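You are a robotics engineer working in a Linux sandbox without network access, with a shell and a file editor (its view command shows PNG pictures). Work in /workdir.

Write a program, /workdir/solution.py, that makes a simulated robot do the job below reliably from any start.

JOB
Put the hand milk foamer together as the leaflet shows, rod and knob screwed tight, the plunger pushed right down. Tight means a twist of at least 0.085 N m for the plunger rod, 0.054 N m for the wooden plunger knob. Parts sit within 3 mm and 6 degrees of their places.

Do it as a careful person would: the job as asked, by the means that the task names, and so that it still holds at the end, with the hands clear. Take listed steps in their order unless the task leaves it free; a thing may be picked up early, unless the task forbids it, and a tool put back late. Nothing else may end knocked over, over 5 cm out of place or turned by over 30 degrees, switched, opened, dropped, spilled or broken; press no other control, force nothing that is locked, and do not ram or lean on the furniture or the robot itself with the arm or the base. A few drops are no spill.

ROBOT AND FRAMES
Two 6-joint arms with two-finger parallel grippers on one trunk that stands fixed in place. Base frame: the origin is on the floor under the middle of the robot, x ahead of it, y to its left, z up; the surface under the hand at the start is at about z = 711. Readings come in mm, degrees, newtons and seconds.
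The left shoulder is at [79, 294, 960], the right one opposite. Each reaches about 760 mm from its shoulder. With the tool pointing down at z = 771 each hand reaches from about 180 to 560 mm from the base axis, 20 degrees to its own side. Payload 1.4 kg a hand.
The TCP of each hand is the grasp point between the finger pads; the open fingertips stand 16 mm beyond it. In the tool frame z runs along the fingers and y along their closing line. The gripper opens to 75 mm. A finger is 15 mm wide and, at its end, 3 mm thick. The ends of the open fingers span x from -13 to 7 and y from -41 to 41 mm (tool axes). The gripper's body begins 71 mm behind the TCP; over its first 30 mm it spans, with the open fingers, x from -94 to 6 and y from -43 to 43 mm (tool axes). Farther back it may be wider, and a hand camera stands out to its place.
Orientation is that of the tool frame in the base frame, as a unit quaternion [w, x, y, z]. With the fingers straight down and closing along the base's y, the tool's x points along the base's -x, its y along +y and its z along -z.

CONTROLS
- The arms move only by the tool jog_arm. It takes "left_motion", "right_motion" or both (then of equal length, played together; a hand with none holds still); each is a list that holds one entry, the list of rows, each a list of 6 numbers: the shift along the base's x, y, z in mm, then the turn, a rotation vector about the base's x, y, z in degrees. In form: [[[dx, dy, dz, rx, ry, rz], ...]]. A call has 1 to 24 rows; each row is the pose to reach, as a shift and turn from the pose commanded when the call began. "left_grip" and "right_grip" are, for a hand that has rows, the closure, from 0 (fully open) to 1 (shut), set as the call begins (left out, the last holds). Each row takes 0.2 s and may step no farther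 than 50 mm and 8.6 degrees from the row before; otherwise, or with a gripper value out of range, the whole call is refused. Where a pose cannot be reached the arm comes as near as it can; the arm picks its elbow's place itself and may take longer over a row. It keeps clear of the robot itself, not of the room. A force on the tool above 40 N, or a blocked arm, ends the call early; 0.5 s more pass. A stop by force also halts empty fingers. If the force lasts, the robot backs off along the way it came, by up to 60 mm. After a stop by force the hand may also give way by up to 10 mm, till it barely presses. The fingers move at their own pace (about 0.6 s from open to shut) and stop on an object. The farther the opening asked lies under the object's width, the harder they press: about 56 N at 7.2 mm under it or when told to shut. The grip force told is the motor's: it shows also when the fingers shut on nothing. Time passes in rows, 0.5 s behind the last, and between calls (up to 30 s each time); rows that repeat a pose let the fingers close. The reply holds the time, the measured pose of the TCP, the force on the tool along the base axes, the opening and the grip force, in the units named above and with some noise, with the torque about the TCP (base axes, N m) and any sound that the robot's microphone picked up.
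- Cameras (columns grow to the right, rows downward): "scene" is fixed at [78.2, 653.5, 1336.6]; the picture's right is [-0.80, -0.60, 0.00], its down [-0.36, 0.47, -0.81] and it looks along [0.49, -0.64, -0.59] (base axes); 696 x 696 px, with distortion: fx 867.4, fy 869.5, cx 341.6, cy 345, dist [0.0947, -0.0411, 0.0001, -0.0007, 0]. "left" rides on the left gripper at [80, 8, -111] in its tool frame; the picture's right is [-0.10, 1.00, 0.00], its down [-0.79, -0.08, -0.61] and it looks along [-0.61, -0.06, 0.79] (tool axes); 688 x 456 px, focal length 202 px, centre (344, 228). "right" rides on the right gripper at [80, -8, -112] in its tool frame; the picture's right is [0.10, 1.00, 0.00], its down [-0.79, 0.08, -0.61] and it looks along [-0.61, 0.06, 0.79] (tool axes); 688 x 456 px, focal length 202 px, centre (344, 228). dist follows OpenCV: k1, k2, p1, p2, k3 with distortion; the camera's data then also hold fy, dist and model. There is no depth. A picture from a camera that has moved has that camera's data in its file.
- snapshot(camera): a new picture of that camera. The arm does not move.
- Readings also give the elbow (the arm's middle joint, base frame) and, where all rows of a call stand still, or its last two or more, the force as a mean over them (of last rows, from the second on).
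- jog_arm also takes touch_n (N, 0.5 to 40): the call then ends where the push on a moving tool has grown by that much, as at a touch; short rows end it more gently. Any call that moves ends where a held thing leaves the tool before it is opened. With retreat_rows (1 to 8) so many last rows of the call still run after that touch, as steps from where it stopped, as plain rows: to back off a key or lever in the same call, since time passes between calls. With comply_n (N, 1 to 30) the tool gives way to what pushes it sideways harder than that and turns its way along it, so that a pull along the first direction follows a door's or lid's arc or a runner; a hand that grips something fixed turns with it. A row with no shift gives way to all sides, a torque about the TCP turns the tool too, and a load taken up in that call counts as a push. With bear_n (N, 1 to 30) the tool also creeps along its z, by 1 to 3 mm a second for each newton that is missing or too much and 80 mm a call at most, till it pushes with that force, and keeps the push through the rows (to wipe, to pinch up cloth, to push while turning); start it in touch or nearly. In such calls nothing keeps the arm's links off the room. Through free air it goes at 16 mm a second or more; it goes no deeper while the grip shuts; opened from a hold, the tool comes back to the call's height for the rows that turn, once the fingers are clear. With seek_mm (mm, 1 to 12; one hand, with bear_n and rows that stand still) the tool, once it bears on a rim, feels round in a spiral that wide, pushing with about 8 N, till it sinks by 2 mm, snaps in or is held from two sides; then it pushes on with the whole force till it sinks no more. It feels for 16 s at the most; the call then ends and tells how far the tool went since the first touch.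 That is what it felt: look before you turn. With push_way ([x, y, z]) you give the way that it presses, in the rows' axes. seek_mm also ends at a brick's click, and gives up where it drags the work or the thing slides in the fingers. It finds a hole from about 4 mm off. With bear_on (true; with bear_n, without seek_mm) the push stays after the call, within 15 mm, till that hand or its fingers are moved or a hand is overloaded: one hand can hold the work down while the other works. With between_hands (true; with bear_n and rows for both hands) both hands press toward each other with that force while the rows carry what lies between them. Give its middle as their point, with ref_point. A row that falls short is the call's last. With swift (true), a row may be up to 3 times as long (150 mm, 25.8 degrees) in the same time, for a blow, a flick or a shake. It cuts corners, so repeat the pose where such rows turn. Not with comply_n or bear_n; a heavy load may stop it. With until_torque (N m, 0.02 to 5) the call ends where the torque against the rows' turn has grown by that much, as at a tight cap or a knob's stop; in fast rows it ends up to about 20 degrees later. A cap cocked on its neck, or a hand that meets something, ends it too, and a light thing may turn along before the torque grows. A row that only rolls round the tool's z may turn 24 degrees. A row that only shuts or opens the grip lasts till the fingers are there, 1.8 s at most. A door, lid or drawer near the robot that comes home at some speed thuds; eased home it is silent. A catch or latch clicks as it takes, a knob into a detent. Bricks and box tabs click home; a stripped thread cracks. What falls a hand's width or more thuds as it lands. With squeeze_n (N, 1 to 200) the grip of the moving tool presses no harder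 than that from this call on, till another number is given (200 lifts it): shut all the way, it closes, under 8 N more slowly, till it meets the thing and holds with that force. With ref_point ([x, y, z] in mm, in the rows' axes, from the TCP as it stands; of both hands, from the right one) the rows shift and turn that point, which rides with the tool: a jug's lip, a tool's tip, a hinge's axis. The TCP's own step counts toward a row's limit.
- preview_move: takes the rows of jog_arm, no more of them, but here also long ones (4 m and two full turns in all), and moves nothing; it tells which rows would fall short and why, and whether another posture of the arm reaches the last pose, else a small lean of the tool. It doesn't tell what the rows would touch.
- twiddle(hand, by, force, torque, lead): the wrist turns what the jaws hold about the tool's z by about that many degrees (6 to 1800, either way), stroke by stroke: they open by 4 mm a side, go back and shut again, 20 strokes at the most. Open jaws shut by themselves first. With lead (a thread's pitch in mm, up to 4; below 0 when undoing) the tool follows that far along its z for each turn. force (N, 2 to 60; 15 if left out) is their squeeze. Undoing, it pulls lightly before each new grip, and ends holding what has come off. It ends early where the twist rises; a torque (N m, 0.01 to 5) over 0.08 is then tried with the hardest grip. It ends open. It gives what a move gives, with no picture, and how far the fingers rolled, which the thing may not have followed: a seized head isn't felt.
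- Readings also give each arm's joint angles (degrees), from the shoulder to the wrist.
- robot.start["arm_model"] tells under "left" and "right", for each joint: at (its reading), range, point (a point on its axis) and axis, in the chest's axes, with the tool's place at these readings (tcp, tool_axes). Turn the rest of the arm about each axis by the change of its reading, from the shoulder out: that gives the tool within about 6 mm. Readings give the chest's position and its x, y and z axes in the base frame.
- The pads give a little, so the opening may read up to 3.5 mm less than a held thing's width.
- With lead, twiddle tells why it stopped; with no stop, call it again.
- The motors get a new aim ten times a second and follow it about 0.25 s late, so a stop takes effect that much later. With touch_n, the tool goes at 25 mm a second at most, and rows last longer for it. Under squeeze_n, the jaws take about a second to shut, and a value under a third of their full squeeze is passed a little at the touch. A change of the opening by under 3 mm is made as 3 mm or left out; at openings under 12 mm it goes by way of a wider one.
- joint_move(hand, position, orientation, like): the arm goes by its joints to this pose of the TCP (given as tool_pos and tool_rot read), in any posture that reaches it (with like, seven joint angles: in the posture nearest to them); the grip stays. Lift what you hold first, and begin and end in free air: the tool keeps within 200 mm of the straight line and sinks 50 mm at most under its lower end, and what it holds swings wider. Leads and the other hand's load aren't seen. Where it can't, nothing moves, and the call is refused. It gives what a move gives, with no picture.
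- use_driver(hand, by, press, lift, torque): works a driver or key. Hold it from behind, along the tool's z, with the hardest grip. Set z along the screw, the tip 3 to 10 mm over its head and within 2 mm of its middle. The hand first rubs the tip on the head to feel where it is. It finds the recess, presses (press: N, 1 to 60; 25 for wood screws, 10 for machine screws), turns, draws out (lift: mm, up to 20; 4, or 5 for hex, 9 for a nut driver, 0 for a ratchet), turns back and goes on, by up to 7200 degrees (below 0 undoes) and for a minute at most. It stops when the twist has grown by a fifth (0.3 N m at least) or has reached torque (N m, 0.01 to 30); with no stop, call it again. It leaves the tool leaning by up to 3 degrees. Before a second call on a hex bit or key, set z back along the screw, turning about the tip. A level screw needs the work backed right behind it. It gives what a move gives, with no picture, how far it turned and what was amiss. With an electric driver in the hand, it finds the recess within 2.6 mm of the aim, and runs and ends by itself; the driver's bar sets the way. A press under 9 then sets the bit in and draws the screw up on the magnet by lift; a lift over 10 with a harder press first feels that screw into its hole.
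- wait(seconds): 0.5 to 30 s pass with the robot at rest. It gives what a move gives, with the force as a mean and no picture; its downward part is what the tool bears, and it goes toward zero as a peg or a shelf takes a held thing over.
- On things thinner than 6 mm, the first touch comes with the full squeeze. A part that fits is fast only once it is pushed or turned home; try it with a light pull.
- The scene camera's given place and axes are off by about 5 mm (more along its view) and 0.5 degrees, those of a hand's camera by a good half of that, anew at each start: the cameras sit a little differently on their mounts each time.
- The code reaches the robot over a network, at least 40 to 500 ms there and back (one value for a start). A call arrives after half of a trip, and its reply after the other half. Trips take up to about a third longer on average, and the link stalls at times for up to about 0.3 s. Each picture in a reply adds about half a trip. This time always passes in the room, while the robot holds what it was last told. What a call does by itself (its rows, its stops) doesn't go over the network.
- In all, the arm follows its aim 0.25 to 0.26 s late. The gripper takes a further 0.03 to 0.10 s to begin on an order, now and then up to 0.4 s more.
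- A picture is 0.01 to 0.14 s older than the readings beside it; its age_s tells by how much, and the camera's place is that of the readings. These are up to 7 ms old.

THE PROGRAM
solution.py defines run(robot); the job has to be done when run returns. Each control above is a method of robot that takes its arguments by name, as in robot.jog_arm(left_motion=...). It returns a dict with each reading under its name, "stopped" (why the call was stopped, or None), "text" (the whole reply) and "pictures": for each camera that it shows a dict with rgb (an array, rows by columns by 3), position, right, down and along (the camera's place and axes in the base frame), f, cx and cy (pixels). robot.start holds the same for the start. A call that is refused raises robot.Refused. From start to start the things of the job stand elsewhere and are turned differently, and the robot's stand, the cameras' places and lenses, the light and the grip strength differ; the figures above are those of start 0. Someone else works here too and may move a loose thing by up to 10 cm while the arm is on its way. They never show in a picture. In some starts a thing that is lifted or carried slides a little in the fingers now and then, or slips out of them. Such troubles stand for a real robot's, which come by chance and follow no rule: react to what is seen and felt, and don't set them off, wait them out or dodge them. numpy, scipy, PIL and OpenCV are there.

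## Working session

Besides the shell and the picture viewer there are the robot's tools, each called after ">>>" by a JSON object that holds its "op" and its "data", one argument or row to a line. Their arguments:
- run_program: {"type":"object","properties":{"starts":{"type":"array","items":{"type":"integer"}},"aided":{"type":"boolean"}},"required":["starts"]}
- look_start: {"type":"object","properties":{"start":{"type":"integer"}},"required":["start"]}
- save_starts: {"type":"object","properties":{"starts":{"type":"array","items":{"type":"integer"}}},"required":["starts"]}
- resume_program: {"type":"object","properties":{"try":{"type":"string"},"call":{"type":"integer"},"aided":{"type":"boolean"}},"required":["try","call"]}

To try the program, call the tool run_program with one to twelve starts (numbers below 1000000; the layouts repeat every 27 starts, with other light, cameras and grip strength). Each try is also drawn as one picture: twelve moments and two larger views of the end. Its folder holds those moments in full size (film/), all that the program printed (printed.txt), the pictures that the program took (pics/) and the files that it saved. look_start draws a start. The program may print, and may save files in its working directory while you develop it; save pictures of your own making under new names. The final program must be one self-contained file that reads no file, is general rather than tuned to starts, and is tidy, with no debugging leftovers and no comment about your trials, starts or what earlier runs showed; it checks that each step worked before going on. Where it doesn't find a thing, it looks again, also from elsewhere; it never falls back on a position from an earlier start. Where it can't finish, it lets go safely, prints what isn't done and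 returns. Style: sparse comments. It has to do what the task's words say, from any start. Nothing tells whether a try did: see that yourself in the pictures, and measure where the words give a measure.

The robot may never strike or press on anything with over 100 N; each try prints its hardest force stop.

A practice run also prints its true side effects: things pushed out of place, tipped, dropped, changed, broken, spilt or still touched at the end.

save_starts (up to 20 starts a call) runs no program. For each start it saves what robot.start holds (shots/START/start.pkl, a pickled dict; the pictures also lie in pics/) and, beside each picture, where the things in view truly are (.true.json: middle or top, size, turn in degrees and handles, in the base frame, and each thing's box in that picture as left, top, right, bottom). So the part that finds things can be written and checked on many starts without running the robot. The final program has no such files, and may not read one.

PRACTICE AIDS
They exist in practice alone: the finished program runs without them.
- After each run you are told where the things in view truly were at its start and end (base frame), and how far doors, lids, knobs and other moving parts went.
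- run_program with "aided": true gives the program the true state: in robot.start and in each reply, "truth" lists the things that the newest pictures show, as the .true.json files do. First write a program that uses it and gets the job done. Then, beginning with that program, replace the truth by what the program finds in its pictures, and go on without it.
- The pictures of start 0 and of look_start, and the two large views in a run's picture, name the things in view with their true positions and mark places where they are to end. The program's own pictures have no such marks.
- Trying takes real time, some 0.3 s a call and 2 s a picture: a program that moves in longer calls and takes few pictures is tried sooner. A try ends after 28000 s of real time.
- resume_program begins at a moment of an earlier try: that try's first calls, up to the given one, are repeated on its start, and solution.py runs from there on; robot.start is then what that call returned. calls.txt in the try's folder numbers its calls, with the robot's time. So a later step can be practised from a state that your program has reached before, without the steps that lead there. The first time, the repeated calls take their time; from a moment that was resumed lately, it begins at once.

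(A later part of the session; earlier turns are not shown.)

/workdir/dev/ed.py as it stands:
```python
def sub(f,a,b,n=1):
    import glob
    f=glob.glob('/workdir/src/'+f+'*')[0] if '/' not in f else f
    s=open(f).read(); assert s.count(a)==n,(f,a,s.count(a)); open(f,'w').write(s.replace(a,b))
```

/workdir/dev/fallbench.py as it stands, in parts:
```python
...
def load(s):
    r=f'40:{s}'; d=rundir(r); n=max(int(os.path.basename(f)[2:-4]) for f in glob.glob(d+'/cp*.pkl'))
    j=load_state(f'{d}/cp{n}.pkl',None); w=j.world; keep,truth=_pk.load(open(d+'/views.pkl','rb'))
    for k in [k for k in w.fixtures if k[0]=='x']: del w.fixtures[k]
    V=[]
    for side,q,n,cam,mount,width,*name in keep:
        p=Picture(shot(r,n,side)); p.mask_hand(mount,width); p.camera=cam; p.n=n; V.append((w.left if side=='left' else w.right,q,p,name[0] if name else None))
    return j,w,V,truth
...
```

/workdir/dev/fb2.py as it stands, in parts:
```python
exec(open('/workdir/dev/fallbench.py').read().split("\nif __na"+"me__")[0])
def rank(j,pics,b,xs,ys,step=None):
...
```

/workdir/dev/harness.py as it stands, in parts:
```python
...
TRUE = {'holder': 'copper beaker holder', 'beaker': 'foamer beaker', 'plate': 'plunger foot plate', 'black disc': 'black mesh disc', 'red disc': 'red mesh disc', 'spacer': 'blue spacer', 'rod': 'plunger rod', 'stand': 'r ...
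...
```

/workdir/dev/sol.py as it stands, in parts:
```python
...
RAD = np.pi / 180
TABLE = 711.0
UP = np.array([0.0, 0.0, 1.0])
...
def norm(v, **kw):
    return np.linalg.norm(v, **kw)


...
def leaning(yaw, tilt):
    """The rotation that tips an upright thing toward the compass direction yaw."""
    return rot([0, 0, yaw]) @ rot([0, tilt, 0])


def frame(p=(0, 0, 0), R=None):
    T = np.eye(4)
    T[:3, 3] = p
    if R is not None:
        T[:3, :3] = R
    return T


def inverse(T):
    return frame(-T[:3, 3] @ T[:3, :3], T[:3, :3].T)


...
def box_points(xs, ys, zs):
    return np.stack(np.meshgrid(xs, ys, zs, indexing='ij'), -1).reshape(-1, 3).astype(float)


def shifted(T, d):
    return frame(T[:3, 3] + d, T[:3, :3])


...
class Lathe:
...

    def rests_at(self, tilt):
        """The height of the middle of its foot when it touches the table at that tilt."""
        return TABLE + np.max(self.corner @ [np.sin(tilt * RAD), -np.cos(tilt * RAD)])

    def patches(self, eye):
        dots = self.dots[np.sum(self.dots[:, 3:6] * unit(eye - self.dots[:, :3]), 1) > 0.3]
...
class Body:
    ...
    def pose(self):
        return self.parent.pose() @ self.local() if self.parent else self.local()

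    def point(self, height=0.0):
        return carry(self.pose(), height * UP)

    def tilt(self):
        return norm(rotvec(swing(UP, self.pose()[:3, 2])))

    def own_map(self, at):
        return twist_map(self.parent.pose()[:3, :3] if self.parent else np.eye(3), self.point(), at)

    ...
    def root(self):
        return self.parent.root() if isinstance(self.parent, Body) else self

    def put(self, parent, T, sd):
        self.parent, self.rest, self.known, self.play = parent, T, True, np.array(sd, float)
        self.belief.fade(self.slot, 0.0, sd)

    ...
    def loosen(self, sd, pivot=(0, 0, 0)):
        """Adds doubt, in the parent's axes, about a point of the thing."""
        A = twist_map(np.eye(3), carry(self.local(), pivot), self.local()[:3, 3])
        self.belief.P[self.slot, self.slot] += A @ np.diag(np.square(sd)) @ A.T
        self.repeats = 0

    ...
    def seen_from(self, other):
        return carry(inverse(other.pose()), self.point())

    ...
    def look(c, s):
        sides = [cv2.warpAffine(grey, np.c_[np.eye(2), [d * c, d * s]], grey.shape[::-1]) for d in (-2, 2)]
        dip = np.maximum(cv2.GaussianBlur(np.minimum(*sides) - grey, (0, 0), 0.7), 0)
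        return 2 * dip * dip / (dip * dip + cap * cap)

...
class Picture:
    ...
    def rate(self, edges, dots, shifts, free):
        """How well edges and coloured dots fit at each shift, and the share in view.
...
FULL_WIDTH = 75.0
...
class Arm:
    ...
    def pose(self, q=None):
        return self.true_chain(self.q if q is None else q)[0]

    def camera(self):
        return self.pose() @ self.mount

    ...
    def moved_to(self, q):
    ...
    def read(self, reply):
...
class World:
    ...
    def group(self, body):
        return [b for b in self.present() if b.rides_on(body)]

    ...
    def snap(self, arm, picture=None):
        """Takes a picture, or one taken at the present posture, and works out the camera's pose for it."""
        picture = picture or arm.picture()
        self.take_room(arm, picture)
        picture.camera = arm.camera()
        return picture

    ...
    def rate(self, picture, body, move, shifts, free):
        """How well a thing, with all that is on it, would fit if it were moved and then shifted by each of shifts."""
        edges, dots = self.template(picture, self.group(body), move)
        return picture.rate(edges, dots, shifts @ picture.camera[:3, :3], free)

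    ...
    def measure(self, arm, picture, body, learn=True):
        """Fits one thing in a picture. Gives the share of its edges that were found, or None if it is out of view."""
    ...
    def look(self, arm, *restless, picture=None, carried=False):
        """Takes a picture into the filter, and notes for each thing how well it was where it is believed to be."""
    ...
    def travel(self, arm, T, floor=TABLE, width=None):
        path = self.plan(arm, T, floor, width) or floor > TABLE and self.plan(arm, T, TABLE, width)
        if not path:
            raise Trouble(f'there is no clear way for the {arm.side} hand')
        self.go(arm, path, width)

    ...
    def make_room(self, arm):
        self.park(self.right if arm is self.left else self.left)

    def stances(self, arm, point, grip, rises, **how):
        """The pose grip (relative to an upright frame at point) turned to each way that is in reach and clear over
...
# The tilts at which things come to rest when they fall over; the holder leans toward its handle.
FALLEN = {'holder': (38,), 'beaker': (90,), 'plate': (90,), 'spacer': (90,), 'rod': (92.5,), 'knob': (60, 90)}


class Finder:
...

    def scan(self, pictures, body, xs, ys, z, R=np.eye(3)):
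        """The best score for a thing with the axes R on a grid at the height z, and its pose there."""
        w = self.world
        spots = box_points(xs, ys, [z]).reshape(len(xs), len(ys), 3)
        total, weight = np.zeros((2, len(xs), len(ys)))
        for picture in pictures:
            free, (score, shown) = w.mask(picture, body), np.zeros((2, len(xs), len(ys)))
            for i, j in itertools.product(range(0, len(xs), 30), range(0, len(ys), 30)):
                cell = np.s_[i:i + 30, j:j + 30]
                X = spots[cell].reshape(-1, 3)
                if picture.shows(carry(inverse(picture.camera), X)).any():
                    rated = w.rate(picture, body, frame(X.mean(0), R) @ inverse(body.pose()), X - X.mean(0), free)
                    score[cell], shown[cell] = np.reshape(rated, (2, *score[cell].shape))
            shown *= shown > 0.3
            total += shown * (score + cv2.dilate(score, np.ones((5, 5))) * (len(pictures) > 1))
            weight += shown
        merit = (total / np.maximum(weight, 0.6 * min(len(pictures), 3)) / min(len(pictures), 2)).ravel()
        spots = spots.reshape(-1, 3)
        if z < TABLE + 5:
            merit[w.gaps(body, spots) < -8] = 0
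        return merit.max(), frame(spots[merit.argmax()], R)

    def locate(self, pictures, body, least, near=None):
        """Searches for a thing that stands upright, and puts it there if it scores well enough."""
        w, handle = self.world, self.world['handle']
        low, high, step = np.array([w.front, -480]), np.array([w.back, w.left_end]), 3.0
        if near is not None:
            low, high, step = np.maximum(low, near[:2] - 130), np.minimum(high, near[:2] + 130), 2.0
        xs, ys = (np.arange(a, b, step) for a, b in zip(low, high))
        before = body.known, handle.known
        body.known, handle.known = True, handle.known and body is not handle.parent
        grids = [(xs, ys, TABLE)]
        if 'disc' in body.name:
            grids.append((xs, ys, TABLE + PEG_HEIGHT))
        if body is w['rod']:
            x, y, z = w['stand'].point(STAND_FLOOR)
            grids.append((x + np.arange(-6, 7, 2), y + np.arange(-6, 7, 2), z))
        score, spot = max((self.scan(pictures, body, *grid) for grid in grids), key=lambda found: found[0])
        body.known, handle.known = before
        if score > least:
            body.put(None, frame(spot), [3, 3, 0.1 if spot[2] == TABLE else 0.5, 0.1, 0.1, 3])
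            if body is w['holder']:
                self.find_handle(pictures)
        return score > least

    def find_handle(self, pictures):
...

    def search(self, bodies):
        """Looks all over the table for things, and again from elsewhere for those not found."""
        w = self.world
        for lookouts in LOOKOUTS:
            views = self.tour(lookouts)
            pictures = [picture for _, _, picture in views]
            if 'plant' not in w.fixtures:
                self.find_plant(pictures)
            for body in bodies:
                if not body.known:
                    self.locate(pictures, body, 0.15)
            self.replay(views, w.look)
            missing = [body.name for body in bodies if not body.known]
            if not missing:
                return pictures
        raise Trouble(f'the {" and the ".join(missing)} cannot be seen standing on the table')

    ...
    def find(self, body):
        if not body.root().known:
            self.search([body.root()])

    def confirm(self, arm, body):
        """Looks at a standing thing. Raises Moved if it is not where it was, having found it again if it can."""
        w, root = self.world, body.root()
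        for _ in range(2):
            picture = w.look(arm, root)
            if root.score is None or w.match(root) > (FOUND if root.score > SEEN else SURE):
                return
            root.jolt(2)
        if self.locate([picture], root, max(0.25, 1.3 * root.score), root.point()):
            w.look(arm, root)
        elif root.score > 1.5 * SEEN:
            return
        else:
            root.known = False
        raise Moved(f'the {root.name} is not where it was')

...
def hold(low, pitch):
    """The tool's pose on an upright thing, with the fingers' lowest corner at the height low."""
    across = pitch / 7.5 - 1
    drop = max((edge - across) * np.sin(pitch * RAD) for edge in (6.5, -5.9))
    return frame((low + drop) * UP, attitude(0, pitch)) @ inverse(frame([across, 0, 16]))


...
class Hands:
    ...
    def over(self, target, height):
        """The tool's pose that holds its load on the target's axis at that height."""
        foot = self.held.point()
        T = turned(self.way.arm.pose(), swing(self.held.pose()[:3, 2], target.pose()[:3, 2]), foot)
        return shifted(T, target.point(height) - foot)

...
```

```bash
cd /workdir; python3 - <<'E'
exec(open('dev/ed.py').read())
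# geometry
sub('a_', '''    def own_map(self, at):''', '''    def resting(self, R):
        """Its pose with the axes R on the table, relative to the point under its middle."""
        rise = np.max(self.shape.corner @ [norm(R[:2, 2]), -R[2, 2]])
        return frame([*-R[:2, 2] * self.shape.height / 2, rise], R)

    def own_map(self, at):''')
sub('a_', '''    def rests_at(self, tilt):
        """The height of the middle of its foot when it touches the table at that tilt."""
        return TABLE + np.max(self.corner @ [np.sin(tilt * RAD), -np.cos(tilt * RAD)])

''', '')
# finder
sub('e_', '''    def scan(self, pictures, body, xs, ys, z, R=np.eye(3)):
        """The best score for a thing with the axes R on a grid at the height z, and its pose there."""
''', '''    def scan(self, pictures, body, xs, ys, z, lie=np.eye(4)):
        """The best score for a thing on a grid at the height z, and its pose there; lie is its pose on a grid point."""
''')
sub('e_', "rated = w.rate(picture, body, frame(X.mean(0), R) @ inverse(body.pose()), X - X.mean(0), free)", "rated = w.rate(picture, body, shifted(lie, X.mean(0)) @ inverse(body.pose()), X - X.mean(0), free)")
sub('e_', "        return merit.max(), frame(spots[merit.argmax()], R)\n", "        return merit.max(), shifted(lie, spots[merit.argmax()])\n")
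sub('e_', '''    def locate(self, pictures, body, least, near=None):
        """Searches for a thing that stands upright, and puts it there if it scores well enough."""
''', '''    def falls(self, body):
        """The poses, relative to a point on the table, in which a thing may lie if it has fallen over."""
        length = max(b.seen_from(body)[2] + b.shape.height for b in self.world.group(body))
        return [body.resting(leaning(yaw, tilt)) for tilt in FALLEN.get(body.name, ())
                for yaw in range(0, 360, 6 if length > 100 else 10)]

    def locate(self, pictures, body, least, near=None, dropped=False):
        """Searches for a thing, and puts it there if it scores well enough."""
''')
sub('e_', '''        score, spot = max((self.scan(pictures, body, *grid) for grid in grids), key=lambda found: found[0])
        body.known, handle.known = before
        if score > least:
            body.put(None, frame(spot), [3, 3, 0.1 if spot[2] == TABLE else 0.5, 0.1, 0.1, 3])
            if body is w['holder']:
                self.find_handle(pictures)
        return score > least
''', '''        found = [self.scan(pictures, body, *grid) for grid in grids]
        handle.known = before[1]
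        found += [self.scan(pictures, body, xs, ys, TABLE, lie) for lie in (self.falls(body) if dropped else ())]
        score, T = max(found, key=lambda case: case[0])
        body.known = before[0]
        if score > least:
            self.place(body, T)
            if body is w['holder'] and body.tilt() < TIPPED:
                self.find_handle(pictures)
        return score > least

    @staticmethod
    def place(body, T):
        if T[2, 2] > 0.99:
            body.put(None, T, [3, 3, 0.1 if T[2, 3] == TABLE else 0.5, 0.1, 0.1, 3])
        else:
            body.put(None, T, [2, 2, 0.5, 1, 1, 0])
            body.loosen([0, 0, 0, 0, 0, 4], body.shape.height / 2 * UP)

    def inspect(self, body):
        """Tells how a small thing lies, from its outline in several pictures taken near by."""
        w, lies, eyes = self.world, [np.eye(4)] + self.falls(body), [np.zeros(3)]
        spot, scores = np.r_[body.point(body.shape.height / 2)[:2], TABLE], np.zeros(len(lies))
        views = [(merit, arm, T) for arm, pitch in itertools.product(w.arms, (0, 20, 45))
                 for merit, T in w.stances(arm, spot, hold(45, pitch), (0, 10), width=FULL_WIDTH)]
        for _ in range(4 if views else 0):
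            _, arm, T = max(views, key=lambda v: v[0] + norm(eyes - (v[2] @ v[1].mount)[:3, 3], axis=1).min() / 4)
            w.make_room(arm)
            w.travel(arm, T, width=FULL_WIDTH)
            self.confirm(arm, body)
            picture, span = w.snap(arm), np.arange(-6, 6.1, 0.5)
            spot[:2], shifts = body.point(body.shape.height / 2)[:2], box_points(span, span, [0])
            for i, lie in enumerate(lies):
                score = w.rate(picture, body, shifted(lie, spot) @ inverse(body.pose()), shifts, picture.free)[0]
                scores[i] += score.max()
            eyes.append(picture.camera[:3, 3])
            self.place(body, shifted(lies[scores.argmax()], spot))
''')
sub('e_', "    def search(self, bodies):", "    def search(self, bodies, dropped=False):")
sub('e_', "self.locate(pictures, body, 0.15)", "self.locate(pictures, body, 0.15, dropped=dropped)")
sub('e_', "cannot be seen standing on the table", "cannot be seen on the table")
sub('e_', '''        if not body.root().known:
            self.search([body.root()])
''', '''        if not body.known:
            self.search([body], dropped=True)
            if body.name in ('spacer', 'knob'):
                self.inspect(body)
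''')
sub('e_', "        if self.locate([picture], root, max(0.25, 1.3 * root.score), root.point()):", "        if root.tilt() < TIPPED and self.locate([picture], root, max(0.25, 1.3 * root.score), root.point()):")
sub('e_', "'knob': (60, 90)}\n", "'knob': (60, 90)}\nTIPPED = 20\n")
E
cat > dev/fb3.py <<'E'
exec(open('/workdir/dev/fallbench.py').read().split("\nif __na"+"me__")[0])
for s,name in ((0,'knob'),(2,'knob'),(21,'knob'),(0,'spacer'),(2,'spacer'),(12,'spacer'),(21,'spacer')):
    j,w,V,truth=load(s); b=w[name]; t=truth[TRUE[name]]; b.known=True; b.parent=None; c=np.r_[t['centre'][:2],TABLE]
    print(s,name,t['centre'],t.get('tilt')); lies=[np.eye(4)]+j.finder.falls(b); t0=_tm.time()
    span=np.arange(-6,6.1,.5); shifts=box_points(span,span,[0]); A=[];B=[]
    for arm,q,p,nm in V:
        if nm!=name: continue
        arm.moved_to(q); arm.width=60; w.snap(arm,p); j.finder.place(b,shifted(lies[0],c)); w.look(arm,b,picture=p); spot=np.r_[b.point()[:2],TABLE]; A.append([]);B.append([])
        for lie in lies:
            r=w.rate(p,b,shifted(lie,spot)@inverse(b.pose()),shifts,p.free)[0]; A[-1].append(r.max())
            b.put(None,shifted(lie,spot+shifts[r.argmax()]),[1,1,.3,.1,.1,.1]); B[-1].append(w.measure(arm,p,b,learn=False) or 0)
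    A,B=np.array(A),np.array(B)
    for lab,S in (('rate',A),('share',B),('prod',A*B)):
        S=S.mean(0); print('  ',lab,' '.join('t%.0f y%.0f %.3f |'%(tilt(lies[i]),np.arctan2(*lies[i][1::-1,2])/RAD%360,S[i]) for i in np.argsort(-S)[:6]),'up %.3f'%S[0])
    print('  %.0fs'%(_tm.time()-t0))
E
python3 dev/fb3.py
```

```text
0 knob [518.0, -188.0, 723.0] 0
   rate t0 y0 0.612 | t60 y150 0.579 | t60 y170 0.573 | t60 y140 0.572 | t60 y160 0.563 | t60 y180 0.561 | up 0.612
   share t0 y0 0.951 | t60 y160 0.886 | t60 y150 0.869 | t60 y170 0.866 | t60 y140 0.865 | t60 y130 0.837 | up 0.951
   prod t0 y0 0.582 | t60 y150 0.503 | t60 y170 0.500 | t60 y160 0.499 | t60 y140 0.495 | t60 y130 0.460 | up 0.582
  3s
2 knob [464.0, -1.0, 724.0] 60
   rate t60 y140 0.582 | t60 y130 0.557 | t60 y150 0.550 | t0 y0 0.528 | t60 y160 0.516 | t60 y120 0.516 | up 0.528
   share t60 y130 0.935 | t60 y140 0.933 | t60 y150 0.861 | t60 y120 0.814 | t60 y160 0.777 | t90 y250 0.775 | up 0.764
   prod t60 y140 0.545 | t60 y130 0.522 | t60 y150 0.479 | t60 y120 0.420 | t0 y0 0.407 | t60 y160 0.406 | up 0.407
  3s
21 knob [537.0, -402.0, 725.0] 90
   rate t90 y260 0.582 | t90 y250 0.551 | t0 y0 0.545 | t90 y270 0.538 | t60 y230 0.532 | t90 y140 0.530 | up 0.545
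   share t90 y260 0.967 | t90 y250 0.896 | t90 y270 0.885 | t60 y140 0.839 | t0 y0 0.824 | t60 y250 0.824 | up 0.824
   prod t90 y260 0.563 | t90 y250 0.493 | t90 y270 0.476 | t0 y0 0.451 | t60 y140 0.447 | t60 y120 0.426 | up 0.451
  3s
0 spacer [537.0, -108.0, 716.0] 0
   rate t0 y0 0.448 | t90 y10 0.292 | t90 y120 0.290 | t90 y0 0.288 | t90 y180 0.286 | t90 y310 0.284 | up 0.448
   share t0 y0 0.875 | t90 y10 0.527 | t90 y130 0.507 | t90 y290 0.500 | t90 y120 0.497 | t90 y300 0.495 | up 0.875
   prod t0 y0 0.437 | t90 y10 0.155 | t90 y130 0.154 | t90 y120 0.145 | t90 y310 0.143 | t90 y0 0.143 | up 0.437
  2s
2 spacer [528.0, -147.0, 720.0] 90
   rate t90 y260 0.468 | t90 y80 0.463 | t90 y70 0.410 | t90 y250 0.409 | t90 y90 0.405 | t90 y270 0.387 | up 0.271
   share t90 y80 1.000 | t90 y260 0.995 | t90 y250 0.835 | t90 y70 0.811 | t90 y270 0.768 | t90 y90 0.756 | up 0.466
   prod t90 y260 0.466 | t90 y80 0.463 | t90 y250 0.342 | t90 y70 0.333 | t90 y90 0.307 | t90 y270 0.297 | up 0.130
  2s
12 spacer [494.0, 83.0, 716.0] 0
   rate t0 y0 0.573 | t90 y20 0.347 | t90 y200 0.347 | t90 y210 0.342 | t90 y30 0.341 | t90 y190 0.336 | up 0.573
   share t0 y0 0.991 | t90 y260 0.544 | t90 y30 0.509 | t90 y210 0.493 | t90 y10 0.492 | t90 y190 0.489 | up 0.991
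   prod t0 y0 0.568 | t90 y30 0.175 | t90 y210 0.170 | t90 y260 0.166 | t90 y190 0.164 | t90 y20 0.164 | up 0.568
  2s
21 spacer [486.0, -234.0, 716.0] 0
   rate t0 y0 0.563 | t90 y290 0.355 | t90 y50 0.340 | t90 y230 0.339 | t90 y280 0.338 | t90 y110 0.335 | up 0.563
   share t0 y0 1.000 | t90 y290 0.539 | t90 y100 0.530 | t90 y280 0.519 | t90 y340 0.519 | t90 y50 0.514 | up 1.000
   prod t0 y0 0.563 | t90 y290 0.191 | t90 y50 0.178 | t90 y280 0.176 | t90 y100 0.170 | t90 y340 0.168 | up 0.563
  2s
```

```bash
cd /workdir; wc -l src/*; ls dev; diff -rq src src_r41
```

```text
   357 src/a_geometry.py
   248 src/b_vision.py
   258 src/c_arm.py
   342 src/d_world.py
   246 src/e_finder.py
   311 src/f_handling.py
   251 src/g_job.py
  2013 total
__pycache__
an0.py
an1.py
ba0.pkl
ba0.py
bias.py
bk.py
bk0.py
build.py
col.py
cond.py
crop.py
crops.py
drift.py
e1.py
e10.py
e11.py
e12.py
e2.py
e3.py
e4.py
e5.py
e6.py
e7.py
e8.py
e9.py
ed.py
ex.py
fake.py
fakeall.sh
fallbench.py
fb2.py
fb3.py
fing.py
gl.py
glint.py
glint2.py
gr0.pkl
gr0.py
gr1.py
gr2.py
harness.py
k196.py
kfit.py
kin.py
kin0.py
lathe.py
loc0.pkl
loc0.py
lv.py
manh.py
mont.py
off.py
ortho.py
ov0.py
plant.py
pot.py
replay.py
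rj.py
rodset.pkl
rodset.py
rt.py
seq.py
shape.py
sheet.py
slide.py
slidebench.py
slideprof.py
slideview.py
sol.py
stiff.py
sv.py
sv2.py
sv3.py
sv4.py
sv5.py
sv6.py
t1.py
tookbench.py
tr.py
trace.py
x10.py
x11.py
x12.py
x13.py
x14.py
x15.py
x16.py
x17.py
x5.py
x6.py
x7.py
x8.py
x9.py
x_common.py
x_more.py
xa.py
xb.py
xt.py
Files src/a_geometry.py and src_r41/a_geometry.py differ
Files src/e_finder.py and src_r41/e_finder.py differ
Files src/f_handling.py and src_r41/f_handling.py differ
```

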